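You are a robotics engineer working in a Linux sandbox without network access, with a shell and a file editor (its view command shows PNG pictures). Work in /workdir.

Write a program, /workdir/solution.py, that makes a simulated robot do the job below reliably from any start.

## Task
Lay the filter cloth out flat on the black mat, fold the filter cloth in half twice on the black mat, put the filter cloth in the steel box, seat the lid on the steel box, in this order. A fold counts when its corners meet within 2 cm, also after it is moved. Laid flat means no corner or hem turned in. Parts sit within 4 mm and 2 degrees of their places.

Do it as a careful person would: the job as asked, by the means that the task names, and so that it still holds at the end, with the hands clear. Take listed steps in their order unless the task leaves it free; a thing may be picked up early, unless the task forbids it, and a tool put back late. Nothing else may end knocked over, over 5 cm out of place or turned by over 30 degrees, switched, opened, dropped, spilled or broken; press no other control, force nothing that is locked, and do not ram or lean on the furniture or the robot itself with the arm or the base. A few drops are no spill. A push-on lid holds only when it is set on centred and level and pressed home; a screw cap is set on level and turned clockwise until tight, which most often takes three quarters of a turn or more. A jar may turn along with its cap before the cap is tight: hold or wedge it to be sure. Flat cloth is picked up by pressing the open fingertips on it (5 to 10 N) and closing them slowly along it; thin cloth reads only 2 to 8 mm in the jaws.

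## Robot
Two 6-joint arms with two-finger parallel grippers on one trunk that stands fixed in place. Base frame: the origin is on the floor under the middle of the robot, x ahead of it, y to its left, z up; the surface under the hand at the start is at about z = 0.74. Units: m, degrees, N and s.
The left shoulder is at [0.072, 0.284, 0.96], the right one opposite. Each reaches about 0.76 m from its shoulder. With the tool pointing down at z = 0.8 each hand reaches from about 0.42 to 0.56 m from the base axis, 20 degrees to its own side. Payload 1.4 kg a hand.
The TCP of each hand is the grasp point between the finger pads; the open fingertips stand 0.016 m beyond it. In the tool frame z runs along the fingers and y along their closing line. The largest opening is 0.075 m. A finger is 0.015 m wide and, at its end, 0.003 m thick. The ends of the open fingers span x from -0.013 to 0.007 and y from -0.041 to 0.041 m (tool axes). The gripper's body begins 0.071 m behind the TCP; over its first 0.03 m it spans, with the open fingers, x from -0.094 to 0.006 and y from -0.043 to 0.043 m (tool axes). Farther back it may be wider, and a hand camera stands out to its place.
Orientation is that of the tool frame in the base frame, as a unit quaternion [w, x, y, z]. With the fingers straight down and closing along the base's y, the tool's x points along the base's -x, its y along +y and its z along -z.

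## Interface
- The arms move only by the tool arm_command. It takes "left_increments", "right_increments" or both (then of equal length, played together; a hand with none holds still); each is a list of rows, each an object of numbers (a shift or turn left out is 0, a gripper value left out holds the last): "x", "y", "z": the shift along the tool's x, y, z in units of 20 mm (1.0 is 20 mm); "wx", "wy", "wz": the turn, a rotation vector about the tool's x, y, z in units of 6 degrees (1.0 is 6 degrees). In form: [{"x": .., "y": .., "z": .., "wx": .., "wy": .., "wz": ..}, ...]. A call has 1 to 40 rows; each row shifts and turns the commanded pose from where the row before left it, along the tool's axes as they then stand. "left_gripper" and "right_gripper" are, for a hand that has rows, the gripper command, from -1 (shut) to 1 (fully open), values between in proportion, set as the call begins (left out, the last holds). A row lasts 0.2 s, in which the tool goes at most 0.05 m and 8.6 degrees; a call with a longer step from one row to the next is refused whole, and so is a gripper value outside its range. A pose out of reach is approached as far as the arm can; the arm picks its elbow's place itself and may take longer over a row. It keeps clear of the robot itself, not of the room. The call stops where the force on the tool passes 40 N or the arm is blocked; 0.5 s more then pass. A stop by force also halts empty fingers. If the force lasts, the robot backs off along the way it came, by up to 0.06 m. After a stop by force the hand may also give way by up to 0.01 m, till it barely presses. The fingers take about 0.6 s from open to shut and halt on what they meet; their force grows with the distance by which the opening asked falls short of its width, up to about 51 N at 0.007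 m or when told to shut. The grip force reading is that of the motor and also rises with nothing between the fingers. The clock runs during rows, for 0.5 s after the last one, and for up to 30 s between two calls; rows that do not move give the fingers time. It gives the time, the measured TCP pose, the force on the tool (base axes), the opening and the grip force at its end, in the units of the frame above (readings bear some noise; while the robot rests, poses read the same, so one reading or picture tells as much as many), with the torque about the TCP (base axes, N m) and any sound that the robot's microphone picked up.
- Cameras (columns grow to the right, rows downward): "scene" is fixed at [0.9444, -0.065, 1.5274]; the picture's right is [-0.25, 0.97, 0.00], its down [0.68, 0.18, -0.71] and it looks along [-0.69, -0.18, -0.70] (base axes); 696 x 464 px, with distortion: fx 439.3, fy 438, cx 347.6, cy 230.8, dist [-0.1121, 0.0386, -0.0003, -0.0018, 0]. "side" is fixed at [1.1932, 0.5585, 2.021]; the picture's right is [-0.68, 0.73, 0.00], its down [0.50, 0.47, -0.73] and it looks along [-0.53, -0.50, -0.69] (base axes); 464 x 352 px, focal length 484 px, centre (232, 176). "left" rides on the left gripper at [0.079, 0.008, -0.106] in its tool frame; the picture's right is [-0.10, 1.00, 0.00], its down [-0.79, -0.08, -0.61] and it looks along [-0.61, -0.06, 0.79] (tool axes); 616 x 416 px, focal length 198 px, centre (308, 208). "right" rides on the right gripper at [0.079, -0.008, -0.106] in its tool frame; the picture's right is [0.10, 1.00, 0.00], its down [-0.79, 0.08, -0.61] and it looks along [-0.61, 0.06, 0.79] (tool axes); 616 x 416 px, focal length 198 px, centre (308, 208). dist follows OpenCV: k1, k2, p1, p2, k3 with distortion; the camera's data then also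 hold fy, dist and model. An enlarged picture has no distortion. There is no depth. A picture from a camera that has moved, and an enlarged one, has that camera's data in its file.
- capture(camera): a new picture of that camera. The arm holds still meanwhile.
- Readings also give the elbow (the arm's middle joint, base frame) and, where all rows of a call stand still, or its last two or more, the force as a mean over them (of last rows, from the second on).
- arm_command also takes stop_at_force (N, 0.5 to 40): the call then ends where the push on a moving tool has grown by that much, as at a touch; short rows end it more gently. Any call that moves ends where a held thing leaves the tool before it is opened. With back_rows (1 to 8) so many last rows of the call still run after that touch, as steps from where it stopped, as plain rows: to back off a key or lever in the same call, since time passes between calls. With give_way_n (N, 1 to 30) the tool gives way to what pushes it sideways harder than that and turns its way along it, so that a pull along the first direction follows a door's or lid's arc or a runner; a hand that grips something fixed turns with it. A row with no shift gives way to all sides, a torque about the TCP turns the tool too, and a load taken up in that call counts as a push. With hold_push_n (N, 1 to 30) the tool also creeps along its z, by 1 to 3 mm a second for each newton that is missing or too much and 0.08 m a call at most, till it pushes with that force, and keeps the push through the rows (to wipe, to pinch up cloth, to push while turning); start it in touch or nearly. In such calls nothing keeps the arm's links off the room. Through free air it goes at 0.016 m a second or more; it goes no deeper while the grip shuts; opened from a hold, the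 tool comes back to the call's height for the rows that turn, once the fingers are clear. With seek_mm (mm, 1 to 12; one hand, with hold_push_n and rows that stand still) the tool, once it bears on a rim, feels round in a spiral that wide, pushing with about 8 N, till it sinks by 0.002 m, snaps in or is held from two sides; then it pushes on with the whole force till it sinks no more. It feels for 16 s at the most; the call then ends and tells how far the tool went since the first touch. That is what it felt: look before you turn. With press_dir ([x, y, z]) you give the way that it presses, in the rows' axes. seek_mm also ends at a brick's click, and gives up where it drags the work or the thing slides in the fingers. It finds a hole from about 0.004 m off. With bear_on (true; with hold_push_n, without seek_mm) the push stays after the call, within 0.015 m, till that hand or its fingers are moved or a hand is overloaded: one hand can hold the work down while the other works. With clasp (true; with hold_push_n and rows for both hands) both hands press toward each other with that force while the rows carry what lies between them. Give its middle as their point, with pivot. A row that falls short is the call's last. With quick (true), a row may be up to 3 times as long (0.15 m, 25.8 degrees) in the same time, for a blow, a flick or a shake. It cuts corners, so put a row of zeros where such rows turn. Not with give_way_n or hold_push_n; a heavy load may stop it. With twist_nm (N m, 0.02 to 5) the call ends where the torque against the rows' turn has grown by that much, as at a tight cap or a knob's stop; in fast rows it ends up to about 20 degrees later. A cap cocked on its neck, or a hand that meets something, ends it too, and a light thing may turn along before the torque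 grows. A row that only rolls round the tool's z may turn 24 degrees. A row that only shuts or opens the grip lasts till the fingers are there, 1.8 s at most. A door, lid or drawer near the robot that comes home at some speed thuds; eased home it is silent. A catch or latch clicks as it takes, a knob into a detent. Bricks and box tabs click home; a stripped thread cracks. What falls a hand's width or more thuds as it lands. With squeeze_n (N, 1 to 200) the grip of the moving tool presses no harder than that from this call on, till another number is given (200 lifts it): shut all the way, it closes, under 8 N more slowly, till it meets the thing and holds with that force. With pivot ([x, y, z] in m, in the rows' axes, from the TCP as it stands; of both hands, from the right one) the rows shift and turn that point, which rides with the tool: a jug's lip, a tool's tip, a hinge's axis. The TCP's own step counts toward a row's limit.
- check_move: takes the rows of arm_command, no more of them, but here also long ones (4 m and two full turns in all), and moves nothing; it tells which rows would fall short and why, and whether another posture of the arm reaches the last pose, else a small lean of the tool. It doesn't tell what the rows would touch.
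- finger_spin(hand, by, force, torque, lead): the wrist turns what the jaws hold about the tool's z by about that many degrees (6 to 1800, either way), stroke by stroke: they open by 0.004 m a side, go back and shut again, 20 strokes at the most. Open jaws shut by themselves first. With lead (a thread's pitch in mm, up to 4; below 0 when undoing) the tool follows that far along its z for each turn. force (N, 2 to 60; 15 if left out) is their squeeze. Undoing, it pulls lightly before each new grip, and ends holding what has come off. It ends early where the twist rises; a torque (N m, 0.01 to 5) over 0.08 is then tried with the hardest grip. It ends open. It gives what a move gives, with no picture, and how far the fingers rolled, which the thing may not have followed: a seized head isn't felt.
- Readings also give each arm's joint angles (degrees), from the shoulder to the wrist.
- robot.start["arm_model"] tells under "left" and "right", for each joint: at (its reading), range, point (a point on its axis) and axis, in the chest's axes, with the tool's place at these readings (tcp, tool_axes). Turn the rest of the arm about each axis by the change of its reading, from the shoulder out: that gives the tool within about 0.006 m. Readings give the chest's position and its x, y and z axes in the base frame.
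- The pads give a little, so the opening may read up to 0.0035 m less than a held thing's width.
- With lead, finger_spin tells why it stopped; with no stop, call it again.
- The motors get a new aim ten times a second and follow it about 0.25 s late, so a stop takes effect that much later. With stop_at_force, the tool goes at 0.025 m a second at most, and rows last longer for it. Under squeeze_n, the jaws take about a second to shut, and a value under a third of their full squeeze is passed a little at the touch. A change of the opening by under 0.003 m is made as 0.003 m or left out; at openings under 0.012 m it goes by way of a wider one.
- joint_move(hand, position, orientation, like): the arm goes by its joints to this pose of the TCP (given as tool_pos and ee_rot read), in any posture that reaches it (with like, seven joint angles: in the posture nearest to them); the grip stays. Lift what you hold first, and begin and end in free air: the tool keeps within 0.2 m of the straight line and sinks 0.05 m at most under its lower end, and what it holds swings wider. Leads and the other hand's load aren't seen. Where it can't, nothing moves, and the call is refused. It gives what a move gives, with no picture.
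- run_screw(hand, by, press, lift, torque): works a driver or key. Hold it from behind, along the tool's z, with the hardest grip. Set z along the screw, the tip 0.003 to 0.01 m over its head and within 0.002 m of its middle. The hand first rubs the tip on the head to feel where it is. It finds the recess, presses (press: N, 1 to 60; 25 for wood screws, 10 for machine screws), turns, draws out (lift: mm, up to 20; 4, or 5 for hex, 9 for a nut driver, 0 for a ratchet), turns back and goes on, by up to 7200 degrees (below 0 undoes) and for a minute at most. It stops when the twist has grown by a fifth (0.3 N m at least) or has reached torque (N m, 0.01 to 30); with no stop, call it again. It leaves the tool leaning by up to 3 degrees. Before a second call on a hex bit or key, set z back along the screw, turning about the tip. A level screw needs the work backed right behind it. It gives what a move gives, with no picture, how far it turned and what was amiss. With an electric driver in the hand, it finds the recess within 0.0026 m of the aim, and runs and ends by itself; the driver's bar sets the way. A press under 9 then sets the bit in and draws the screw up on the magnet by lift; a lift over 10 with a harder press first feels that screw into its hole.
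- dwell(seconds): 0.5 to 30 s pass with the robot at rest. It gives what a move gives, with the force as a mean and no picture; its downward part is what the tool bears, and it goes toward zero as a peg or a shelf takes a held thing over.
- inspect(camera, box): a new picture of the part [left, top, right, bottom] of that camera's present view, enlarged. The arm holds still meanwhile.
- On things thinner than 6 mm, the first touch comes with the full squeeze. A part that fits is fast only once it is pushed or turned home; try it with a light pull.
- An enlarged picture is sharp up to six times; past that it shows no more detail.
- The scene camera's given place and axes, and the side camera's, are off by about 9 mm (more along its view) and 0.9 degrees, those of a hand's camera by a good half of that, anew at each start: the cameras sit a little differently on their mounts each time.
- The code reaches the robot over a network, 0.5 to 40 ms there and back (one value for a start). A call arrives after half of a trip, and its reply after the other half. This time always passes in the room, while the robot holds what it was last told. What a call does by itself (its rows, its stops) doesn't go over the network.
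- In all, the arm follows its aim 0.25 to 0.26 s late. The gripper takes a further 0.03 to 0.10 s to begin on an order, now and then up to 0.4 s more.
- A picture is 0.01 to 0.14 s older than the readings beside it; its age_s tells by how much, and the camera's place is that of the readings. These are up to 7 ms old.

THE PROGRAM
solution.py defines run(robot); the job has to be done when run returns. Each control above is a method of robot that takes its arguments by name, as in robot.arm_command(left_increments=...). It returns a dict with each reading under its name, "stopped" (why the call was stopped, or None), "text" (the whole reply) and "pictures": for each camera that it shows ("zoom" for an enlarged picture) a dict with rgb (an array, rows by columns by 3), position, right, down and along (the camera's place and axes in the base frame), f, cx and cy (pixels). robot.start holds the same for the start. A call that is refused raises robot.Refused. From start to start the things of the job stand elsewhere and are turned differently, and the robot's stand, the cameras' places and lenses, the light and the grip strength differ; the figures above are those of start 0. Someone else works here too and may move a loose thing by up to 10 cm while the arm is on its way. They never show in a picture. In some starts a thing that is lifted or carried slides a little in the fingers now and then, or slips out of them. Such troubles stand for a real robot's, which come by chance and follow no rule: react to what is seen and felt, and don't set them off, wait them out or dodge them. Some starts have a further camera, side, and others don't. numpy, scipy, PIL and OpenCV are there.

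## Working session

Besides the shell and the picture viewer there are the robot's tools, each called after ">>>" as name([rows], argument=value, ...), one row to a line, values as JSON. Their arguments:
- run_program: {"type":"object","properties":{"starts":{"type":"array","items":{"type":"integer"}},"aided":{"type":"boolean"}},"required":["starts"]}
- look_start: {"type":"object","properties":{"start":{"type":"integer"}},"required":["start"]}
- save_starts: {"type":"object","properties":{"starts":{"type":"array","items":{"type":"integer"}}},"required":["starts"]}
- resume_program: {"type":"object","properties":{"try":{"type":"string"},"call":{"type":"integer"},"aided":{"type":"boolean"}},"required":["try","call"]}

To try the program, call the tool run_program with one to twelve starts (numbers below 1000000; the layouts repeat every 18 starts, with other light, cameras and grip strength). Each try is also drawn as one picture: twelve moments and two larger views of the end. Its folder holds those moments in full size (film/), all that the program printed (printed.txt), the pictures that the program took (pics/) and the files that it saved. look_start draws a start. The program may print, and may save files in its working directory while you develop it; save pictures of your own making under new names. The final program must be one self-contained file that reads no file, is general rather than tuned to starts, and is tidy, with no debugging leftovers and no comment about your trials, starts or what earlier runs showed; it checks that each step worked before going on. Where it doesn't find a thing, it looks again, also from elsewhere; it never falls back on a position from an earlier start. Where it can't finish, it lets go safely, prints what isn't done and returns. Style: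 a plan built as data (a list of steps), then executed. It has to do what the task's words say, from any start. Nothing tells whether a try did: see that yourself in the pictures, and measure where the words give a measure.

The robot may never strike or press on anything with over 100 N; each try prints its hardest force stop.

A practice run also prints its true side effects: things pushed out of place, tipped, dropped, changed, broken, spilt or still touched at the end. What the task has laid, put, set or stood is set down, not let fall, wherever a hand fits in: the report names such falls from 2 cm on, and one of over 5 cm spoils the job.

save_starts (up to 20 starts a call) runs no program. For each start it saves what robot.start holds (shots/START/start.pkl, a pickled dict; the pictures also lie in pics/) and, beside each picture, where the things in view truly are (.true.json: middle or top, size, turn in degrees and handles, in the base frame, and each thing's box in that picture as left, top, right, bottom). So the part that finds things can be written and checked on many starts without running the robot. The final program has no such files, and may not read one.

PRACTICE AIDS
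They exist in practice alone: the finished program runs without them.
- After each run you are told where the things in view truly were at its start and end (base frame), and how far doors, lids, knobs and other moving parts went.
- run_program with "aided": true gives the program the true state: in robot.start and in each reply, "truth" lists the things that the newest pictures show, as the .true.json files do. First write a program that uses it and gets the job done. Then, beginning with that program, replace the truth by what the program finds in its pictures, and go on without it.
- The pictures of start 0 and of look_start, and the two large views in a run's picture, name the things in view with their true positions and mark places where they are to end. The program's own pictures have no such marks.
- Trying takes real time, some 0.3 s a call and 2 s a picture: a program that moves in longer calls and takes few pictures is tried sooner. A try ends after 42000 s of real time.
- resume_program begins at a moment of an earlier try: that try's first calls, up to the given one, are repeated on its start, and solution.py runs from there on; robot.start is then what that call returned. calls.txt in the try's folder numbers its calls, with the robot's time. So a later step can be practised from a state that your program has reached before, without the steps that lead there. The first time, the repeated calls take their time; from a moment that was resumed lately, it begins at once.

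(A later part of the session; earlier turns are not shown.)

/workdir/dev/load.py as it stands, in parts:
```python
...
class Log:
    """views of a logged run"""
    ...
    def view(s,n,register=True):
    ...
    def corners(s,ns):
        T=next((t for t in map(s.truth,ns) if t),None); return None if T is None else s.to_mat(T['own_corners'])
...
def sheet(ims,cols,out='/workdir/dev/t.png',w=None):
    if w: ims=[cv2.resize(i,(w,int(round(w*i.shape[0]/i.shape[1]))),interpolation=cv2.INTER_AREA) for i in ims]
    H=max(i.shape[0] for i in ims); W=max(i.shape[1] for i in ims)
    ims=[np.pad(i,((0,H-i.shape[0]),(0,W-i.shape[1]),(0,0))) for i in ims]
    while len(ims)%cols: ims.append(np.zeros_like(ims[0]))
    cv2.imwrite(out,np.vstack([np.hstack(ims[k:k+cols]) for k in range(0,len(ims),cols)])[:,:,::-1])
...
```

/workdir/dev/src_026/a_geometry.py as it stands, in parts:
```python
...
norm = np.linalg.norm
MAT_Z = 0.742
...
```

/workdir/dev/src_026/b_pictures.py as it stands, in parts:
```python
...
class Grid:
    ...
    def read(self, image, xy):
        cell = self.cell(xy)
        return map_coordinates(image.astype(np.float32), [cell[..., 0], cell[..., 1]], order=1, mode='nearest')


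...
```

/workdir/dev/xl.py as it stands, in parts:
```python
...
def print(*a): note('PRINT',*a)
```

```bash
cd /workdir && cat dev/harness.py dev/xl.py dev/xc.py dev/xs.py dev/x18.py dev/build.py dev/load.py
```

```text
# ================= dev harness
import pickle, time, base64, zlib, builtins
np.set_printoptions(precision=3, suppress=True, linewidth=200)
def pack(sv):
    d = dict(sv.__dict__); d['fixed'] = {k: {**v, 'rgb': v['rgb'].shape} for k, v in d['fixed'].items()}
    return pickle.dumps(d)
def unpack(b):
    sv = Survey.__new__(Survey); sv.__dict__.update(pickle.loads(b))
    sv.fixed = {k: {**v, 'rgb': np.zeros(v['rgb'], np.uint8)} for k, v in sv.fixed.items()}
    return sv
class Spy:
    def __init__(s, robot, n=0):
        s.robot, s.start, s.Refused, s.n, s.log, s.rig, s.extra, s.truth, s.t = robot, robot.start, robot.Refused, n, [], None, None, robot.start.get('truth'), 0
        s.states = {}
    def __getattr__(s, name):
        f = getattr(s.robot, name)
        def g(**k):
            if s.rig is not None:
                s.states[s.n] = dict(survey=pack(s.rig.survey), hands=[dict(aim=s.aims[i], goal=h.goal, load=s.loads[i], opening=h.opening) for i, h in enumerate(s.rig.hands)])
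            r = f(**k); s.n += 1; s.t = r.get('time_s', s.t)
            if s.rig is not None: s.aims = [h.aim.copy() for h in s.rig.hands]; s.loads = [h.load.copy() for h in s.rig.hands]
            if r.get('truth'): s.truth = r['truth']
            s.log.append(dict(n=s.n, name=name, args=k, reply=dict(r), x=None if s.rig is None else s.rig.survey.x.copy(), aims=getattr(s, 'aims', None)))
            if name == 'arm_command':
                odd = [l for l in r['text'].split('\n') if not l.startswith(('left_', 'right_', 'chest', 'time_s', 'truth', 'stops so far')) and 'joints allow' not in l]
                if odd: note('!!', ' '.join(odd)[:130])
            return r
        return g
    def attach(s, rig):
        s.rig = rig; s.aims = [h.aim.copy() for h in rig.hands]; s.loads = [h.load.copy() for h in rig.hands]
    def thing(s, name):
        return next((t for t in s.truth if t['name'] == name), None)
    def save(s):
        if s.rig is not None:
            s.states[s.n] = dict(survey=pack(s.rig.survey), hands=[dict(aim=h.aim, goal=h.goal, load=h.load, opening=h.opening) for h in s.rig.hands])
        for e in s.log:
            for p in e['reply'].get('pictures', {}).values():
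                if not isinstance(p['rgb'], bytes): p['rgb'] = cv2.imencode('.jpg', p['rgb'][:, :, ::-1], [cv2.IMWRITE_JPEG_QUALITY, 97, cv2.IMWRITE_JPEG_SAMPLING_FACTOR, cv2.IMWRITE_JPEG_SAMPLING_FACTOR_444])[1].tobytes()
        pickle.dump(dict(log=s.log, states=s.states, start=s.start, extra=dict(mat=s.mat, more=s.extra)), open('log.pkl', 'wb'))
def dev_rig(robot):
    if RESUME is None:
        spy = Spy(robot); survey = start_survey(spy); rig = Rig(spy, survey); spy.attach(rig)
        spy.mat = spy.thing('black mat') if spy.truth else None
        return spy, rig, False
    R = pickle.loads(zlib.decompress(base64.b64decode(RESUME)))
    def off(r): return abs(r[2]['time_s'] - robot.start.get('time_s', r[2]['time_s'])) + norm(np.subtract(r[2]['right_tool_pos'], robot.start.get('right_tool_pos', r[2]['right_tool_pos'])))
    n, st, start = min(R, key=off)
    spy = Spy(robot, n); survey = unpack(st['survey'])
    spy.start = {**start, **{k: v for k, v in robot.start.items()}, 'truth': start['truth']}; spy.mat = start.get('mat'); spy.truth = start['truth']
    rig = Rig(spy, survey)
    for h, d in zip(rig.hands, st['hands']): h.__dict__.update(d)
    spy.attach(rig)
    return spy, rig, True
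def to_mat(spy, p):
    m = spy.mat; p = np.array(p, float)
    return (p - [m['top'][0], m['top'][1], 0]) @ about_z(rad(m['yaw'] + 90))
SPY = []
def note(*a):
    with open('notes.txt', 'a') as f: builtins.print(f'[{SPY[0].n} {SPY[0].t:.0f}s]' if SPY else '', *[(x * 1e3).round().astype(int).tolist() if isinstance(x, np.ndarray) else f'{x:.3f}' if isinstance(x, float) else x for x in a], file=f)
def say(spy, *a): note(*a)
def stage(tag, scoops=None, margin=None):
    spy = SPY[0]; rig = spy.rig; n0 = spy.n
    if scoops:
        if margin: rig.fixed_views([s.hand.tip for s in scoops], margin)
        elif spy.truth: [spy.inspect(camera=s.hand.name,box=[238,140,378,234]) for s in scoops]
    T = next((t for e in spy.log[::-1][:(spy.n - n0 if scoops else 7)] for t in e['reply'].get('truth') or [] if t['name'] == 'filter cloth'), None)
    if T is None: return note('==', tag, *[f'w{s.hand.width * 1e4:.0f}' for s in scoops or []])
    C = to_mat(spy, T['own_corners'])
    if not scoops: return note('==', tag, 'open', T['lies_open'], 'top', T['top_z'], C - [0, 0, MAT_Z], 'D', np.sort([norm(C[i] - C[j]) for i in range(4) for j in range(i)]))
    if margin:
        a, b = [s.hand.tip for s in scoops]; u = unit(np.r_[(a - b)[:2], 0]); F = np.array([np.cross(u, UP), u, UP]).T; m = (a + b) / 2
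        L = (C - [m[0], m[1], MAT_Z]) @ F
        return note('  ', tag, 'tips z', np.array([a[2], b[2]]) - MAT_Z, 'span', norm(a - b), 'w', [round(s.hand.width * 1e4) for s in scoops], 'corners(fwd,left,z)', L[np.lexsort((L[:, 0], L[:, 1] < 0))], 'D', np.sort([norm(C[i] - C[j]) for i in range(4) for j in range(i)]))
    out = []
    for s in scoops:
        t, A = s.hand.pose(); k = np.argsort(norm(C - t, axis=1))[:s.layers]
        out += [f'{s.hand.name[0]} w{s.hand.width * 1e4:.0f} z{(t[2] - MAT_Z) * 1e3:.0f} pinch {(s.pinch - s.xy) @ s.inward * 1e3:.0f} tool', (C[k] - t) @ A]
    note('  ', tag, *out)
def run(robot):
    spy, rig, resumed = dev_rig(robot); SPY[:] = [spy]
    try: experiment(spy, rig, resumed)
    except Exception:
        import traceback; note(traceback.format_exc())
    spy.save()
LIDS=np.array([[0.263, -0.644], [0.659, -0.388], [0.683, -0.403], [0.705, -0.352], [0.706, -0.343], [0.647, -0.348], [0.618, -0.231], [0.623, -0.29], [0.678, -0.251], [0.73, -0.211], [0.639, -0.254], [0.581, -0.254], [0.667, -0.355], [0.643, -0.302], [0.608, -0.395], [0.644, -0.39], [0.686, -0.363], [0.642, -0.254]])
def layout(spy):
    t=spy.thing('steel lid'); return int(norm(LIDS-t['centre'][:2],axis=1).argmin())
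def last_truth(spy,name):
    return next((t for e in spy.log[::-1] for t in e['reply'].get('truth') or [] if t['name']==name),None) or next(t for t in spy.start['truth'] if t['name']==name)
def true_square(spy,name,half=.103,height=.048):
    t=last_truth(spy,name); return Square(to_mat(spy,t['centre']),rad(t['yaw']-spy.mat['yaw']),half,height)
VARIANT=dict(wide=.03,long=.035,fill=.8,swing=0)
def fresh_truth(name):
    spy=SPY[0]
    for cam in (None,'scene','left','right'):
        if cam: spy.capture(camera=cam)
        for e in spy.log[::-1]:
            if e['name'] not in('capture','inspect'): break
            t=next((t for t in e['reply'].get('truth') or [] if t['name']==name),None)
            if t: return t
    return last_truth(spy,name)
def dq(s,T): return 'None' if s is None else f'{((s.middle-T.middle)*1e3).round(1)} {np.degrees(wrap(s.yaw-T.yaw,np.pi/2)):.1f}d z{(s.height-T.height)*1e3:.1f} sl{np.degrees(s.slope).round(1)}'
def true_lid():
    spy=SPY[0]; t=fresh_truth('steel lid'); s=Square(to_mat(spy,t['centre']),rad(t['yaw']-spy.mat['yaw']),.105,t['centre'][2]-.801+.0515); s.t=t; return s
def stage_lid(tag,a,b=None,aim=None):
    spy=SPY[0]
    if not spy.truth: return note('  ',tag,a.middle,None if b is None else dq(b,a))
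    T=true_lid(); B=true_square(spy,'steel box'); B.height=.0515
    note('  ',tag,'| true-box',dq(T,B).split(' sl')[0],'tilt',T.t['tilt'],'| thought',dq(a,T),*(['| aim',aim-B.middle,'box',B.middle] if aim is not None else ['| seen',dq(b,T)]))
def stage_box(tag,b):
    if SPY[0].truth: note('  ',tag,dq(b,true_square(SPY[0],'steel box')))
    else: note('  ',tag,b and b.middle)
def stage_things(job):
    spy=SPY[0]
    if not spy.truth: return note('   things',job.lid.middle,job.lid.height,job.box.middle)
    L=true_lid(); B=true_square(spy,'steel box')
    if max(norm(job.lid.middle-L.middle),norm(job.box.middle-B.middle),abs(job.lid.height-L.height))>.003 or not job.lid.half: note('   THINGS lid',dq(job.lid,L),job.lid.half,'box',dq(job.box,B))
def print(*a): note('PRINT',*a)
def flat_truth(job):
    t=fresh_truth('filter cloth'); C=to_mat(SPY[0],t['own_corners']); D=np.sort([norm(C[i]-C[j]) for i in range(4) for j in range(i)])
    note('flaw',float(flaw(job.cloth,job.site)))
    return t['lies_open']>=.97 and D[0]>.3 and job.cloth.quad(job.site.ahead) is not None
def attempt(job,name,act,focus,look=True):
    note('####',name,1); ok=True
    try: act(job)
    except (Failed,job.rig.robot.Refused) as e: print(f'{name}: {e}'); ok=False
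    if look or not ok: free_hands(job); job.look(focus)
    return ok
def corners_now():
    return to_mat(SPY[0],fresh_truth('filter cloth')['own_corners'])-[0,0,MAT_Z]
def snap(rig,tag,point,margin=.12,hands=()):
    n=SPY[0].n+1; rig.fixed_views([point],margin)
    for h in hands: rig.glance(h)
    C=corners_now(); note('  snap',tag,f'pic{n}',C,'D',np.sort([norm(C[i]-C[j]) for i in range(4) for j in range(i)]),'tips',*[h.tip-[0,0,MAT_Z] for h in rig.hands],'w',[round(h.width*1e4) for h in rig.hands])
def resumed_job(spy,rig,focus=MAT_FOCUS):
    job=Job(rig); job.box=true_square(spy,'steel box',BOX_HALF,BOX_RIM); job.lid=true_lid(); job.lid.half=LID_HALF; job.lid.height=max(job.lid.height,.008)
    hands=[rig.look(h.name) for h in rig.hands]; steel=rig.fixed_views([at(STEEL_FOCUS)],0.28)
    job.views=hands+rig.fixed_views([at(focus)],.25); job.cloth=cloth_outline(job.views); job.track(steel+hands)
    return job
REC=[]; RNG=[np.random.default_rng(0)]
def stage_fold(tag,scoops):
    rig=SPY[0].rig; snap(rig,tag,np.mean([s.hand.tip for s in scoops],0)*[1,1,0]+[0,0,MAT_Z+.03],.2,[s.hand for s in scoops])
def vary(s,**k):
    for a,v in k.items(): setattr(s,a,v[RNG[0].integers(len(v))] if isinstance(v,tuple) else v)
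    s.aim_at(s.xy); return s
def stage_scoop(tag,scoops):
    spy=SPY[0]
    for s in scoops:
        if isinstance(s,LinePinch): continue
        if tag=='down':
            s.rec=dict(kind=getattr(s,'name',type(s).__name__),hand=s.hand.name,**{k:getattr(s,k) for k in 'xy bisector inward layers opening step lead slide press narrowest tilt facing swing middle pinch'.split()}); REC.append(s.rec); spy.extra=REC
        d=s.rec[tag]=dict(pose=s.hand.pose(),w=s.hand.width,F=s.hand.force.copy(),q=s.hand.q.copy(),n=spy.n)
        if tag!='ready' and (s.layers>1 or tag!='shut'):
            spy.inspect(camera=s.hand.name,box=[218,120,398,242]); d['pic']=spy.n
            if spy.truth: d['C']=to_mat(spy,fresh_truth('filter cloth')['own_corners'])
            if tag in('held','high') and 'C' in d:
                t,A=d['pose']; k=np.argsort(norm(d['C']-t,axis=1))[:s.layers]; r=s.rec
                note(f"   {tag} {r['kind']} {s.hand.name[0]} sw{np.degrees(s.swing):.0f} op{s.opening*1e3:.0f} st{s.step*1e3:.1f} ld{s.lead*1e3:.0f} sl{s.slide} | w{s.hand.width*1e4:.0f} z{(t[2]-MAT_Z)*1e3:.0f} pinch {(s.pinch-s.xy)@s.inward*1e3:.0f} tool",(d['C'][k]-t)@A)
def caught(s):
    d=s.rec.get('high') or s.rec['held']; t,A=d['pose']; k=np.argsort(norm(d['C']-t,axis=1))[:s.layers]; L=(d['C'][k]-t)@A
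    return (d['C'][k][:,2]>t[2]-.006).all() and (np.abs(L[:,1])<.007).all()
def undo(rig,scoops):
    home={s:s.pinch-((s.pinch-s.xy)@s.inward-.015)*s.inward for s in scoops}
    rig.line({s.hand:[s.pose(.004,home[s],1)] for s in scoops},speed=.06)
    rig.grip({s.hand:.016 for s in scoops})
    rig.line({s.hand:[s.pose(.005,home[s]-.024*s.inward),s.pose(.04,home[s]-.024*s.inward)] for s in scoops},speed=.08)
def stage_variant(s,tried):
    if s.layers==1 and type(s) is Scoop: vary(s,lead=(0,.006),slide=(0,.85))
    elif s.layers==2 and not hasattr(s,'name'): s.name='F2'; vary(s,lead=(.004,.010),step=(.002,.0028),opening=.038)
def hem_trials(job):
    rig=job.rig; rng=RNG[0]
    for what in 'far near m1 m3 m2 m4 far near far near'.split():
        if rig.time>400: break
        C=corners_now()[:,:2]; C=C[np.argsort(C[:,0])]; near,far=C[:2].mean(0),C[2:].mean(0)
        along=unit(far-near); across=left_of(along)*np.sign(left_of(along)@(job.cloth.middle-near)); hand=rig.left if across[1]<0 else rig.right
        if what[0]=='m':
            xy=near+(far-near)*{'1':.27,'2':.43,'3':.59,'4':.75}[what[1]]; O=scoop_options(hand,End(xy,across),2,(rng.choice([0,30]),),(0,),EdgeScoop)
        else:
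            xy,b=(far,unit(across-along)) if what=='far' else (near,unit(across+along))
            O=scoop_options(hand,End(xy,b),2,(0,),(np.sign(wrap(heading(across)-heading(b)))*rng.choice([0,22,45]),))
        O=[s for s in O if direction(s.facing)@along>0] or O
        if not O: note('no option',what); continue
        s=vary(O[0],name=what,lead=(0,.008,.015),step=(.0015,.0023,.0032),opening=(.038,.048),slide=(0,.85,.85),narrowest=(.014,.022))
        note('####','hem trial',what)
        if take(rig,[s],.025):
            rig.line({hand:[s.pose(.035,s.pinch,1)]},speed=.1); stage_scoop('high',[s]); undo(rig,[s])
def fold_checked(job):
    rig=job.rig
    for k in range(3):
        near_left,far_left,far_right,near_right=job.cloth.quad(job.site.ahead); goals=(near_left.xy,near_right.xy)
        cost,scoops=plan_fold(rig,(far_left,far_right),goals); note('fold plan',float(cost),*goals)
        if not scoops or not take(rig,scoops,.02): raise Failed('not taken')
        C=corners_now()[:,:2]; hem=min(scoops,key=lambda s:norm(C-s.xy,axis=1).min())
        if caught(hem) or k==2: break
        note('MISSED'); undo(rig,scoops); job.look(MAT_FOCUS)
    routes={s.hand:fold_route(s,t,goal)[0] for s,t,goal in zip(scoops,scoops[::-1],goals)}
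    if not rig.line(routes,speed=.12): raise Failed('lost')
    rig.settle(rig.hands); stage_fold('end',scoops); let_go(rig,rig.hands)
class Across(Scoop):
    def place(self): self.middle=self.pinch=self.xy+(self.opening/2-.009)*self.bisector; self.step=0.
    def amiss(self,rig): return norm(self.miss())>.005
def packet_trial(job,what):
    rig=job.rig; Q=job.cloth.quad(job.site.ahead)
    if Q is None: raise Failed('no quad')
    P=np.array([c.xy for c in Q]); k=int(norm(P-corners_now()[:,:2].mean(0),axis=1).argmin())
    loose,centre=P[k],P[(k+2)%4]; stack,f2end=sorted((P[(k+1)%4],P[(k+3)%4]),key=lambda p:p[0])
    a,b=unit(loose-stack),unit(centre-stack); a=left_of(b)*np.sign(left_of(b)@a)
    xy,inward,kind,swing,L={'side':((stack+centre)/2,a,EdgeScoop,0,.15),'stack':(stack,unit(a+b),Scoop,np.sign(wrap(heading(a)-heading(a+b)))*45,.2),'centre':(centre,unit(a-b),Scoop,0,.21),
        'loose':(loose,unit(b-a),Scoop,np.sign(wrap(heading(-a)-heading(b-a)))*45,.2),'across':(centre,unit(a-b),Across,90,.2),'f2':((centre+f2end)/2,-b,EdgeScoop,0,.15)}[what]
    O=sorted([s for h in rig.hands for s in scoop_options(h,End(xy,inward),4,(0,),(swing,),kind)],key=lambda s:s.cost+(wrap(s.facing-s.hand.outward(xy))/rad(90))**2)
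    if not O: raise Failed('no option')
    s=vary(O[0],name=what,lead=0. if kind is Across else (.004,.012),step=(.003,.0045),opening=.064 if kind is Across else (.046,.056)); C0=corners_now()
    if not take(rig,[s],.025): raise Failed('not taken')
    s.rec['C0']=C0+[0,0,MAT_Z]; way=-s.bisector; hand=s.hand; end=s.xy-.012*way+(s.pinch-s.xy)@left_of(way)*left_of(way)
    def go(stops):
        route=[hand.q]
        for back,h,tr in stops: route.append(hand.reach(at(end-back*way,h),tipped(way,rad(tr))@s.axes,route[-1]))
        if not rig.line({hand:route[1:]},speed=.14): raise Failed('lost')
    go([(.2*L,.45*L,0),(.55*L,.85*L,0),(.9*L,L+.02,0),(1.1*L,L+.015,0)]); stage_fold('hang',[s]); s.rec['hang']=corners_now()+[0,0,MAT_Z]
    go([(.85*L,.85*L,10),(.5*L,.55*L,20),(.16*L,.2*L,20),(0,.014,15)])
    rig.grip({hand:.022}); rig.line({hand:[upright(hand,at(hand.tip[:2]+.006*way,h)) for h in (.05,.1)]},speed=.12)
    s.rec['C1']=corners_now()+[0,0,MAT_Z]
def experiment(spy,rig,resumed):
    global TIME_LIMIT
    TIME_LIMIT=215
    n=layout(spy); rng=RNG[0]=np.random.default_rng(n+100); note(n)
    learn_arms(rig); job=Job(rig)
    if execute(job,PLAN[:2]+(PLAN[2]._replace(check=flat_truth),)): return
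    if not attempt(job,'fold the cloth in half',fold_once,MAT_FOCUS) and not (flat_truth(job) and attempt(job,'fold the cloth in half',fold_once,MAT_FOCUS)): return
    if n in (1,2,5,7,15,16): return hem_trials(job)
    if not attempt(job,'fold the cloth in half again',fold_checked,MAT_FOCUS): return
    for what in list(rng.permutation(['side','centre','stack']))+list(rng.permutation(['loose','across','f2','side'])):
        if rig.time>390: break
        attempt(job,'put packet '+what,lambda job:packet_trial(job,what),MAT_FOCUS)
# build.py exp.py [run_dir call]...  -> dev solution ; build.py final -> final solution
import sys,glob,pickle,base64,zlib
src=''.join(open(f).read() for f in sorted(glob.glob('/workdir/src/[a-y]_*.py')))
if sys.argv[1]=='final':
    out=''.join(l for l in (src+open('/workdir/src/z_run.py').read()).splitlines(True) if not l.lstrip().startswith(('note(','stage(','stage_')))
else:
    res=None
    if len(sys.argv)>2:
        R=[]
        for run,n in zip(sys.argv[2::2],map(int,sys.argv[3::2])):
            D=pickle.load(open(f'/workdir/runs/{run}/log.pkl','rb'))
            st={k:v for k,v in D['start'].items() if k not in('pictures','text')}; T={t['name']:t for t in st.get('truth') or []}
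            for e in D['log']:
                if e['n']<=n: st.update({k:v for k,v in e['reply'].items() if k not in('pictures','text')}); T.update({t['name']:t for t in e['reply'].get('truth') or []})
            st['truth']=list(T.values())
            if 'mat' not in st: st['mat']=next((t for t in D['start'].get('truth',[]) if t['name']=='black mat'),None)
            R.append((n,D['states'][n],st))
        res=base64.b64encode(zlib.compress(pickle.dumps(R))).decode()
    out=src+open('/workdir/dev/harness.py').read()+f'RESUME={res!r}\n'+open('/workdir/dev/xl.py').read()+open('/workdir/dev/xc.py').read()+open('/workdir/dev/xs.py').read()+open(sys.argv[1]).read()
compile(out,'s','exec');open('/workdir/solution.py','w').write(out)
import sys,pickle,json,time,glob
for f in sorted(glob.glob('/workdir/src/[a-y]_*.py')): exec(compile(open(f).read(),f,'exec'))
np.set_printoptions(precision=3,suppress=True,linewidth=200)
class Log:
    """views of a logged run"""
    def __init__(s,name):
        s.D=pickle.load(open(f'/workdir/runs/{name}/log.pkl','rb')); s.log=s.D['log']; s.by={e['n']:e for e in s.log}
    def survey(s,n):
        k=min(k for k in s.D['states'] if k>=n); sv=Survey.__new__(Survey); sv.__dict__.update(pickle.loads(s.D['states'][k]['survey'])); sv.fixed={k:{**v,'rgb':np.zeros(v['rgb'],np.uint8)} for k,v in getattr(sv,'fixed',{}).items()}; return sv
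    def pics(s): return [(e['n'],e['name'],e['args']['camera']) for e in s.log if e['name'] in('capture','inspect')]
    def view(s,n,register=True):
        e=s.by[n]; cam=e['args']['camera']; p=dict(next(iter(e['reply']['pictures'].values())))
        p['rgb']=cv2.imdecode(np.frombuffer(p['rgb'],np.uint8),1)[:,:,::-1]
        sv=s.survey(n); v=sv.view(cam,p)
        if cam in HANDS and register:
            if e['name']=='capture': v.registered=sv.register(v)
            else:
                m=max(k for k,nm,c in s.pics() if k<n and nm=='capture' and c==cam); w=s.view(m); v.place,v.axes=w.place,w.axes
        v.hidden=s.rig(n,sv).hidden(v)
        return v
    def rig(s,n,sv=None):
        st=dict(s.D['start'])
        for e in s.log:
            if e['n']<=n: st.update({k:v for k,v in e['reply'].items() if k.startswith(('left_','right_'))})
        r=type('R',(),dict(start=st)); return Rig(r,sv or s.survey(n))
    def looks(s):
        'groups of pictures taken without a move between'
        out=[];cur=[]
        for e in s.log:
            if e['name'] in('capture','inspect'): cur.append(e['n'])
            elif cur: out.append(cur);cur=[]
        return out+([cur] if cur else [])
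    def rounds(s):
        return [ns for ns in s.looks() if s.by[ns[0]]['name']=='inspect' and s.by[ns[-1]]['name']=='capture' and len(ns)>=3]
    def corners(s,ns):
        T=next((t for t in map(s.truth,ns) if t),None); return None if T is None else s.to_mat(T['own_corners'])
    def truth(s,n,name='filter cloth'):
        T=s.by[n]['reply'].get('truth') or []; return next((t for t in T if t['name']==name),None)
    def to_mat(s,p):
        m=s.D['extra']['mat'] if s.D.get('extra') else next(t for t in s.D['start']['truth'] if t['name']=='black mat')
        return (np.array(p,float)-[m['top'][0],m['top'][1],0])@about_z(rad(m['yaw']+90))
def sheet(ims,cols,out='/workdir/dev/t.png',w=None):
    if w: ims=[cv2.resize(i,(w,int(round(w*i.shape[0]/i.shape[1]))),interpolation=cv2.INTER_AREA) for i in ims]
    H=max(i.shape[0] for i in ims); W=max(i.shape[1] for i in ims)
    ims=[np.pad(i,((0,H-i.shape[0]),(0,W-i.shape[1]),(0,0))) for i in ims]
    while len(ims)%cols: ims.append(np.zeros_like(ims[0]))
    cv2.imwrite(out,np.vstack([np.hstack(ims[k:k+cols]) for k in range(0,len(ims),cols)])[:,:,::-1])
def top(v,o=None,C=None,low=(-.26,-.24),high=(.24,.46),cs=True):
    g=TABLE_GRID; im=np.ascontiguousarray(g.draw(v,v.rgb,MAT_Z+.001).astype(np.uint8))
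    P=lambda p:tuple(int(round(k)) for k in g.cell(p)[::-1])
    if o is not None and len(o.points):
        cv2.polylines(im,[np.int32(np.round(g.cell(o.points)[:,::-1]))],True,(0,255,0),1)
        for c in (o.corners if cs else []):
            cv2.line(im,P(c.xy),P(c.xy+.02*c.inward),(0,255,255),1); cv2.putText(im,f'{c.doubt:.0f}',P(c.xy-.015*c.inward),0,.45,(255,255,0) if c.doubt<4 else (0,200,255))
    if C is not None:
        for i,p in enumerate(C): cv2.circle(im,P(p),4,(255,0,0),1)
    a,b=g.cell(low).astype(int),g.cell(high).astype(int)
    return np.ascontiguousarray(im[a[0]:b[0],a[1]:b[1]])
```

```bash
cd /workdir && cat > dev/an54.py <<'E'
exec(open('/workdir/dev/load.py').read())
import os
rows=[]
for run in sorted(r for r in os.listdir('runs') if r.startswith(sys.argv[1])):
    L=Log(run); R=[r for r in (L.D['extra']['more'] or []) if r['layers']==1 and 'held' in r and 'C' in r['held']]
    looks=[ns for ns in L.looks() if len(ns)>=4 and L.by[ns[0]]['name']=='capture' and L.by[ns[-1]]['name']=='inspect']
    for r in R:
        d=r['held']; t,A=d['pose']; k=int(norm(d['C']-t,axis=1).argmin()); loc=(d['C'][k]-t)@A
        nxt=next((ns for ns in looks if ns[0]>d['n']),None)
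        C=None if nxt is None else L.corners(nxt)
        if C is None: continue
        T=next(t for t in map(L.truth,nxt) if t)
        D=np.sort(norm(C-C[k],axis=1))[1:]
        print(run[4:],d['n'],r['hand'][0],'c',k,f"ld{r['lead']*1e3:.0f} sl{r['slide']} sw{np.degrees(r['swing']):.0f} tl{np.degrees(r['tilt']):.0f} w{d['w']*1e4:.0f}",(loc*1e3).round().astype(int),'| open',T['lies_open'],'z',round((C[k,2]-MAT_Z)*1e3),'D',(D*1e3).round().astype(int),'allz',((C[:,2]-MAT_Z)*1e3).round().astype(int))
E
python3 dev/an54.py 029; python3 - <<'E'
exec(open('/workdir/dev/load.py').read())
L=Log('029_start9')
for e in L.log[::-1]:
    t=[t for t in e['reply'].get('truth') or [] if t['name']=='filter cloth']
    if t: print(t[0]); break
E
```

```text
start1 35 l c 0 ld0 sl0.85 sw0 tl0 w25 [-45  29  14] | open 0.3 z 32 D [ 83 107 150] allz [32 11 23  1]
start1 56 l c 0 ld6 sl0 sw0 tl0 w25 [-49   6 -13] | open 0.44 z 5 D [157 199 358] allz [5 1 1 3]
start1 79 l c 0 ld0 sl0.85 sw0 tl0 w25 [-30  -1  -6] | open 0.76 z 5 D [171 297 403] allz [5 1 1 1]
start1 80 r c 3 ld0 sl0.85 sw0 tl28 w25 [30 27 10] | open 0.76 z 1 D [171 286 306] allz [5 1 1 1]
start1 106 l c 1 ld6 sl0 sw0 tl26 w22 [ 2 28  5] | open 0.81 z 4 D [175 269 312] allz [ 8  4 22  5]
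start1 107 r c 2 ld0 sl0.85 sw0 tl30 w17 [ 20 -16  -1] | open 0.81 z 22 D [175 314 394] allz [ 8  4 22  5]
start1 133 l c 0 ld6 sl0.85 sw0 tl16 w20 [-15   1   9] | open 0.84 z 4 D [268 274 428] allz [4 1 1 1]
start1 134 r c 3 ld0 sl0 sw0 tl30 w17 [ 2  0 -1] | open 0.84 z 1 D [268 324 361] allz [4 1 1 1]
start1 159 l c 3 ld0 sl0.85 sw0 tl18 w22 [4 1 2] | open 0.45 z -1 D [243 261 325] allz [ 1  1  8 -1]
start10 35 l c 2 ld6 sl0.85 sw0 tl0 w20 [  0   2 -20] | open 0.36 z 22 D [297 304 411] allz [ 2 18 22 11]
start10 58 l c 2 ld6 sl0.85 sw0 tl0 w20 [ -5   0 -13] | open 0.63 z 7 D [297 308 445] allz [ 1  4  7 32]
start10 59 r c 0 ld0 sl0.85 sw0 tl0 w23 [73 -5 11] | open 0.63 z 1 D [161 274 445] allz [ 1  4  7 32]
start10 88 l c 1 ld6 sl0.85 sw0 tl16 w23 [ 4  3 -8] | open 0.99 z 9 D [311 313 437] allz [2 9 1 4]
start10 89 r c 0 ld0 sl0 sw15 tl0 w18 [  6  -3 -12] | open 0.99 z 2 D [311 322 460] allz [2 9 1 4]
start12 35 l c 2 ld0 sl0 sw0 tl0 w19 [-75  20  -3] | open 0.45 z 18 D [ 90 221 275] allz [ 5  4 18  1]
start12 58 l c 2 ld6 sl0.85 sw0 tl0 w30 [ 30 -70  16] | open 0.79 z 1 D [129 289 323] allz [6 1 1 1]
start12 59 r c 1 ld6 sl0.85 sw0 tl0 w19 [ 4  0 -5] | open 0.79 z 1 D [289 313 344] allz [6 1 1 1]
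start12 91 l c 3 ld6 sl0 sw0 tl0 w24 [ 13 -23  13] | open 0.96 z 2 D [252 271 350] allz [ 6 11  5  2]
start12 92 r c 0 ld0 sl0 sw0 tl26 w18 [-7  0 -1] | open 0.96 z 6 D [252 311 452] allz [ 6 11  5  2]
start12 123 l c 2 ld0 sl0 sw0 tl24 w18 [-1  2 -6] | open 1.0 z 1 D [320 324 457] allz [4 6 1 1]
start12 124 r c 1 ld6 sl0.85 sw0 tl20 w19 [ 1 -2 -6] | open 1.0 z 6 D [316 320 448] allz [4 6 1 1]
start13 35 l c 2 ld0 sl0 sw0 tl0 w18 [  7  -2 -13] | open 0.39 z 28 D [254 291 427] allz [ 2  1 28  4]
start13 58 l c 1 ld6 sl0 sw0 tl22 w24 [3 2 4] | open 0.96 z 12 D [303 314 434] allz [13 12  1  1]
start13 59 r c 0 ld6 sl0 sw0 tl8 w18 [-3 -3 -9] | open 0.96 z 13 D [303 313 454] allz [13 12  1  1]
start13 87 l c 2 ld0 sl0.85 sw0 tl20 w18 [ 9 14  6] | open 0.99 z 6 D [311 317 450] allz [3 6 6 7]
start13 88 r c 3 ld6 sl0 sw0 tl22 w18 [ 1 -4  3] | open 0.99 z 7 D [307 311 433] allz [3 6 6 7]
start14 38 l c 2 ld0 sl0.85 sw0 tl0 w18 [ 2  4 -8] | open 0.33 z 15 D [297 309 400] allz [ 1 12 15 11]
start14 61 l c 2 ld6 sl0 sw0 tl0 w0 [ 4 23  2] | open 0.64 z 16 D [305 311 435] allz [ 1  2 16  3]
start14 62 r c 0 ld0 sl0 sw0 tl0 w21 [-92  36  11] | open 0.64 z 1 D [135 237 435] allz [ 1  2 16  3]
start14 75 l c 2 ld0 sl0.85 sw0 tl0 w14 [-1  0 -5] | open 0.64 z 16 D [305 311 435] allz [ 1  2 16  3]
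start14 106 l c 1 ld6 sl0.85 sw15 tl26 w24 [-1  3  6] | open 1.0 z 16 D [306 314 432] allz [10 16  6  1]
start14 107 r c 0 ld0 sl0.85 sw0 tl0 w21 [ 1 -4  1] | open 1.0 z 10 D [306 321 457] allz [10 16  6  1]
start15 35 l c 3 ld6 sl0.85 sw0 tl0 w33 [46 23 12] | open 0.2 z 4 D [148 188 190] allz [ 1 24 29  4]
start15 56 l c 2 ld0 sl0.85 sw0 tl0 w24 [ 14 -11   6] | open 0.37 z 2 D [ 42 103 293] allz [ 3 -1  2  2]
start15 82 l c 0 ld0 sl0.85 sw0 tl28 w22 [-12 -44  22] | open 0.37 z 11 D [205 275 357] allz [11  1  4  3]
start15 108 l c 0 ld0 sl0.85 sw0 tl0 w22 [-63 -30  12] | open 0.64 z 2 D [170 323 348] allz [2 1 1 2]
start15 109 r c 1 ld0 sl0 sw0 tl0 w20 [ 6 39 13] | open 0.64 z 1 D [199 222 323] allz [2 1 1 2]
start15 136 l c 0 ld0 sl0 sw0 tl0 w18 [-52 -43  18] | open 0.69 z 1 D [ 98 292 303] allz [1 1 1 8]
start15 137 r c 1 ld6 sl0.85 sw0 tl0 w24 [ 43 -12  15] | open 0.69 z 1 D [190 292 360] allz [1 1 1 8]
start15 164 l c 3 ld6 sl0 sw0 tl0 w18 [ -2   2 -17] | open 0.99 z 1 D [319 325 453] allz [ 4  1 10  1]
start15 165 r c 2 ld0 sl0 sw0 tl6 w20 [ 1 -4  1] | open 0.99 z 10 D [318 319 453] allz [ 4  1 10  1]
start16 35 l c 0 ld0 sl0 sw0 tl0 w18 [  1   1 -16] | open 0.41 z 21 D [262 307 431] allz [21 11  4  5]
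start16 58 l c 0 ld6 sl0.85 sw0 tl0 w16 [  4   1 -12] | open 0.56 z 18 D [302 320 420] allz [18  1  2  8]
start16 59 r c 1 ld0 sl0.85 sw0 tl0 w19 [24 10  1] | open 0.56 z 1 D [154 244 320] allz [18  1  2  8]
start16 88 l c 0 ld6 sl0.85 sw0 tl0 w27 [ -7   1 -22] | open 0.9 z 31 D [289 305 437] allz [31 17  1  6]
start16 89 r c 1 ld0 sl0.85 sw-30 tl36 w24 [ 4 -3  4] | open 0.9 z 17 D [289 323 404] allz [31 17  1  6]
start16 116 l c 3 ld0 sl0.85 sw0 tl34 w22 [-9  3  3] | open 0.88 z 1 D [267 297 420] allz [1 2 1 1]
start16 117 r c 2 ld0 sl0 sw0 tl22 w16 [ 3 -3  1] | open 0.88 z 1 D [267 321 377] allz [1 2 1 1]
start16 142 l c 3 ld6 sl0.85 sw0 tl0 w24 [ 16   1 -12] | open 0.41 z 4 D [189 254 412] allz [31  1  1  4]
start16 165 l c 3 ld6 sl0 sw0 tl0 w22 [-23  14 -11] | open 0.6 z -1 D [217 289 416] allz [ 1  1  4 -1]
start16 166 r c 1 ld6 sl0.85 sw0 tl10 w19 [ 9 -3 -4] | open 0.6 z 1 D [259 264 416] allz [ 1  1  4 -1]
start2 35 l c 0 ld0 sl0 sw0 tl0 w20 [-52 -11  14] | open 0.4 z 1 D [ 78 185 217] allz [1 1 1 1]
start2 58 l c 3 ld6 sl0.85 sw0 tl0 w24 [ 29 -42  18] | open 0.52 z 3 D [168 327 392] allz [10  1  1  3]
start2 59 r c 2 ld0 sl0.85 sw0 tl0 w24 [-23  27  13] | open 0.52 z 1 D [177 186 327] allz [10  1  1  3]
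start2 88 l c 3 ld0 sl0 sw0 tl0 w20 [ -4   1 -21] | open 0.97 z -1 D [307 321 449] allz [12  1  1 -1]
start2 89 r c 2 ld0 sl0.85 sw0 tl0 w16 [-1 -5 -6] | open 0.97 z 1 D [319 321 444] allz [12  1  1 -1]
start4 35 l c 3 ld6 sl0.85 sw0 tl0 w23 [  7 -14  18] | open 0.33 z -1 D [198 286 381] allz [25  1  1 -1]
start4 58 l c 3 ld0 sl0.85 sw0 tl0 w31 [56 28 13] | open 0.57 z -1 D [190 290 400] allz [16 18  4 -1]
start4 59 r c 1 ld0 sl0 sw0 tl0 w23 [-10  -5   8] | open 0.57 z 18 D [271 299 400] allz [16 18  4 -1]
start4 91 l c 2 ld0 sl0 sw15 tl32 w20 [ -4   1 -16] | open 0.88 z 1 D [299 314 417] allz [1 4 1 9]
start4 92 r c 1 ld6 sl0 sw0 tl0 w18 [-15   0 -25] | open 0.88 z 4 D [218 299 374] allz [1 4 1 9]
start4 120 l c 2 ld0 sl0.85 sw0 tl0 w18 [ 3 -1 -3] | open 0.97 z 1 D [316 319 451] allz [  1 -23   1   9]
start4 121 r c 1 ld0 sl0.85 sw0 tl0 w22 [-16  20  10] | open 0.97 z -23 D [311 316 440] allz [  1 -23   1   9]
start5 38 l c 3 ld0 sl0.85 sw0 tl0 w23 [ 0 -1 -2] | open 0.39 z 16 D [229 273 397] allz [ 1  1  1 16]
start5 61 l c 3 ld6 sl0.85 sw0 tl0 w25 [  4   1 -22] | open 0.79 z 7 D [229 313 392] allz [8 2 1 7]
start5 62 r c 0 ld6 sl0 sw0 tl0 w17 [ 3  3 -2] | open 0.79 z 8 D [313 324 398] allz [8 2 1 7]
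start5 95 l c 2 ld6 sl0.85 sw0 tl6 w17 [-7 12 13] | open 0.89 z 6 D [219 285 389] allz [ 1 16  6  1]
start5 96 r c 1 ld0 sl0 sw0 tl34 w23 [3 4 1] | open 0.89 z 16 D [219 309 388] allz [ 1 16  6  1]
start5 124 l c 3 ld0 sl0 sw0 tl24 w25 [28 -1 -5] | open 0.93 z 7 D [283 296 405] allz [1 1 1 7]
start5 125 r c 0 ld6 sl0.85 sw0 tl26 w17 [ 1  0 -5] | open 0.93 z 1 D [296 321 413] allz [1 1 1 7]
start5 154 l c 2 ld0 sl0.85 sw0 tl22 w25 [-7 -1 14] | open 0.99 z 9 D [301 322 457] allz [ 2 14  9  1]
start5 155 r c 1 ld6 sl0.85 sw0 tl28 w23 [ 2 -1 -2] | open 0.99 z 14 D [301 306 425] allz [ 2 14  9  1]
start7 35 l c 0 ld0 sl0.85 sw0 tl0 w32 [35 -4 11] | open 0.35 z -1 D [205 217 416] allz [-1  1  6  5]
start7 59 l c 0 ld6 sl0 sw0 tl0 w29 [ 38 -23   7] | open 0.45 z -1 D [216 247 425] allz [-1  6 13  1]
start7 60 r c 2 ld6 sl0.85 sw0 tl28 w82 [10 -5 -1] | open 0.45 z 13 D [298 303 425] allz [-1  6 13  1]
start7 88 l c 3 ld0 sl0.85 sw0 tl0 w21 [ 1 -4  0] | open 0.91 z 8 D [310 315 425] allz [1 4 1 8]
start7 89 r c 2 ld6 sl0 sw0 tl0 w23 [-8  1 -9] | open 0.91 z 1 D [295 310 452] allz [1 4 1 8]
start7 117 l c 0 ld0 sl0 sw0 tl20 w19 [  7   2 -12] | open 0.98 z 2 D [314 324 456] allz [ 2  8 16  1]
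start7 118 r c 1 ld0 sl0 sw0 tl22 w23 [ 4 -4 -5] | open 0.98 z 8 D [312 314 438] allz [ 2  8 16  1]
start9 35 l c 0 ld6 sl0.85 sw0 tl0 w32 [40 11  2] | open 0.3 z 8 D [244 248 338] allz [ 8 24  1 14]
start9 58 l c 0 ld0 sl0.85 sw0 tl0 w41 [ 8  2 -9] | open 0.51 z 12 D [223 258 361] allz [12 19  1 10]
start9 59 r c 2 ld0 sl0.85 sw0 tl0 w24 [ 67 -61  13] | open 0.51 z 1 D [148 283 361] allz [12 19  1 10]
start9 90 l c 3 ld0 sl0 sw0 tl0 w19 [  6   4 -13] | open 0.97 z 1 D [305 321 453] allz [14  2  1  1]
start9 91 r c 2 ld0 sl0.85 sw0 tl0 w19 [ -5  -1 -14] | open 0.97 z 1 D [321 325 442] allz [14  2  1  1]
{'name': 'filter cloth', 'centre': [0.45, 0.065, 0.759], 'corners': [[0.445, -0.019, 0.754], [0.567, 0.074, 0.757], [0.451, 0.144, 0.776], [0.365, 0.03, 0.754]], 'top_z': 0.799, 'own_corners': [[0.416, 0.06, 0.743], [0.457, 0.082, 0.747], [0.399, 0.012, 0.743], [0.471, 0.052, 0.744]], 'lies_open': 0.22}
```

```bash
cd /workdir && cat > dev/an55.py <<'E'
exec(open('/workdir/dev/load.py').read())
import os,re
ims=[]
for run in sys.argv[1:]:
    L=Log(run); txt=open(f'runs/{run}/notes.txt').read().split('\n')
    i=next((k for k,l in enumerate(txt) if '#### fold the cloth in half 1' in l),None)
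    if i is None: continue
    n0=int(re.match(r'\[(\d+)',txt[i])[1])
    looks=[ns for ns in L.looks() if len(ns)>=4 and L.by[ns[0]]['name']=='capture' and L.by[ns[-1]]['name'] in('inspect','capture')]
    a=[ns for ns in looks if ns[0]<=n0][-1]; b=next((ns for ns in looks if ns[0]>n0+15),None)
    hang=next((int(re.match(r'\[(\d+)',l)[1]) for l in txt[i:] if ' hanging ' in l),None)
    if hang is None: continue
    F=lambda C:((C-[0,0,MAT_Z])*1e3).round().astype(int).tolist()
    print(run); print('  flat',F(L.corners(a))); print('  hang',F(L.corners([hang,hang-1]))); print('  laid',F(L.corners(b)))
E
python3 dev/an55.py $(ls runs|grep ^029)
```

```text
029_start10
  flat [[-149, -133, 2], [-146, 178, 9], [166, 202, 1], [173, -121, 4]]
  hang [[-155, -148, 20], [-142, -128, 35], [165, -135, 6], [166, -146, 14]]
  laid [[-153, -65, 14], [-150, -44, 9], [168, -60, 3], [171, -57, 6]]
029_start12
  flat [[136, -141, 4], [-180, -135, 6], [-184, 185, 1], [140, 179, 1]]
  hang [[138, -152, 18], [-174, -142, 23], [-187, -133, 22], [128, -148, 8]]
  laid [[141, -43, 7], [-174, -42, 9], [-189, -36, 2], [136, -52, 6]]
029_start13
  flat [[128, -121, 3], [111, 193, 6], [-206, 181, 6], [-179, -129, 7]]
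  hang [[136, 174, 3], [123, 185, 21], [-191, 190, 32], [-175, 161, 13]]
  laid [[136, 99, 7], [121, 89, 11], [-196, 76, 8], [-183, 103, 1]]
029_start14
  flat [[-125, -132, 10], [-117, 174, 16], [196, 193, 6], [196, -123, 1]]
  hang [[-132, 212, 24], [-118, 239, 33], [196, 237, 21], [177, 236, 12]]
  laid [[-132, 141, 1], [-113, 130, 18], [199, 139, 11], [180, 129, 11]]
029_start15
  flat [[144, 178, 4], [139, -141, 1], [-179, -140, 10], [-181, 179, 1]]
  hang [[143, 245, 13], [141, 216, 14], [-177, 209, 28], [-174, 223, 18]]
  laid [[149, 143, 13], [145, 145, 8], [-182, 130, 1], [-175, 140, 1]]
029_start2
  flat [[86, 190, 12], [104, -125, 1], [-215, -136, 1], [-221, 185, -1]]
  hang [[111, 236, 20], [103, 222, 11], [-213, 212, 19], [-206, 220, 19]]
  laid [[103, 148, 10], [99, 148, 6], [-225, 135, 1], [-217, 141, 1]]
029_start5
  flat [[118, -131, 2], [-186, -101, 14], [-197, 200, 9], [125, 188, 1]]
  hang [[120, -153, 12], [-183, -152, 41], [-206, -115, 28], [100, -139, 7]]
  laid [[128, -43, 22], [-175, -35, 17], [-203, -45, 6], [102, -41, 16]]
029_start7
  flat [[-146, 182, 2], [-126, -131, 8], [186, -130, 16], [178, 184, 1]]
  hang [[-145, -138, 22], [-129, -146, 30], [179, -162, 17], [171, -139, 9]]
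  laid [[-148, -51, 4], [-129, -48, 12], [182, -49, 17], [173, -52, 10]]
029_start9
  flat [[91, 177, 14], [103, -137, 2], [-222, -135, 1], [-214, 186, 1]]
  hang [[96, -139, 13], [106, -170, 17], [-211, -144, 18], [-212, -140, 20]]
  laid [[102, -59, 1], [105, -58, 11], [-219, -52, 2], [-220, -47, 1]]
```

```bash
cd /workdir && cat > dev/an56.py <<'E'
exec(open('/workdir/dev/load.py').read())
import os,re
ims=[]
for run in sys.argv[1:]:
    L=Log(run); txt=open(f'runs/{run}/notes.txt').read().split('\n')
    i=next((k for k,l in enumerate(txt) if '#### fold the cloth in half 1' in l),None)
    n0=int(re.match(r'\[(\d+)',txt[i])[1]) if i else 10**6
    looks=[ns for ns in L.looks() if len(ns)>=4 and L.by[ns[0]]['name']=='capture' and L.by[ns[-1]]['name'] in('inspect','capture')]
    a=[ns for ns in looks if ns[0]<=n0][-1]
    n=[k for k in a if L.by[k]['name']=='inspect'][-2:]
    for k in n:
        v=L.view(k); im=v.rgb.copy(); cv2.putText(im,f'{run[4:]} {k}',(5,20),0,.6,(255,255,0),2); ims.append(im)
sheet(ims,4,w=480)
E
python3 dev/an56.py 029_start14 029_start5 029_start16 029_start7 029_start13 029_start9
```

```text
(no output)
```

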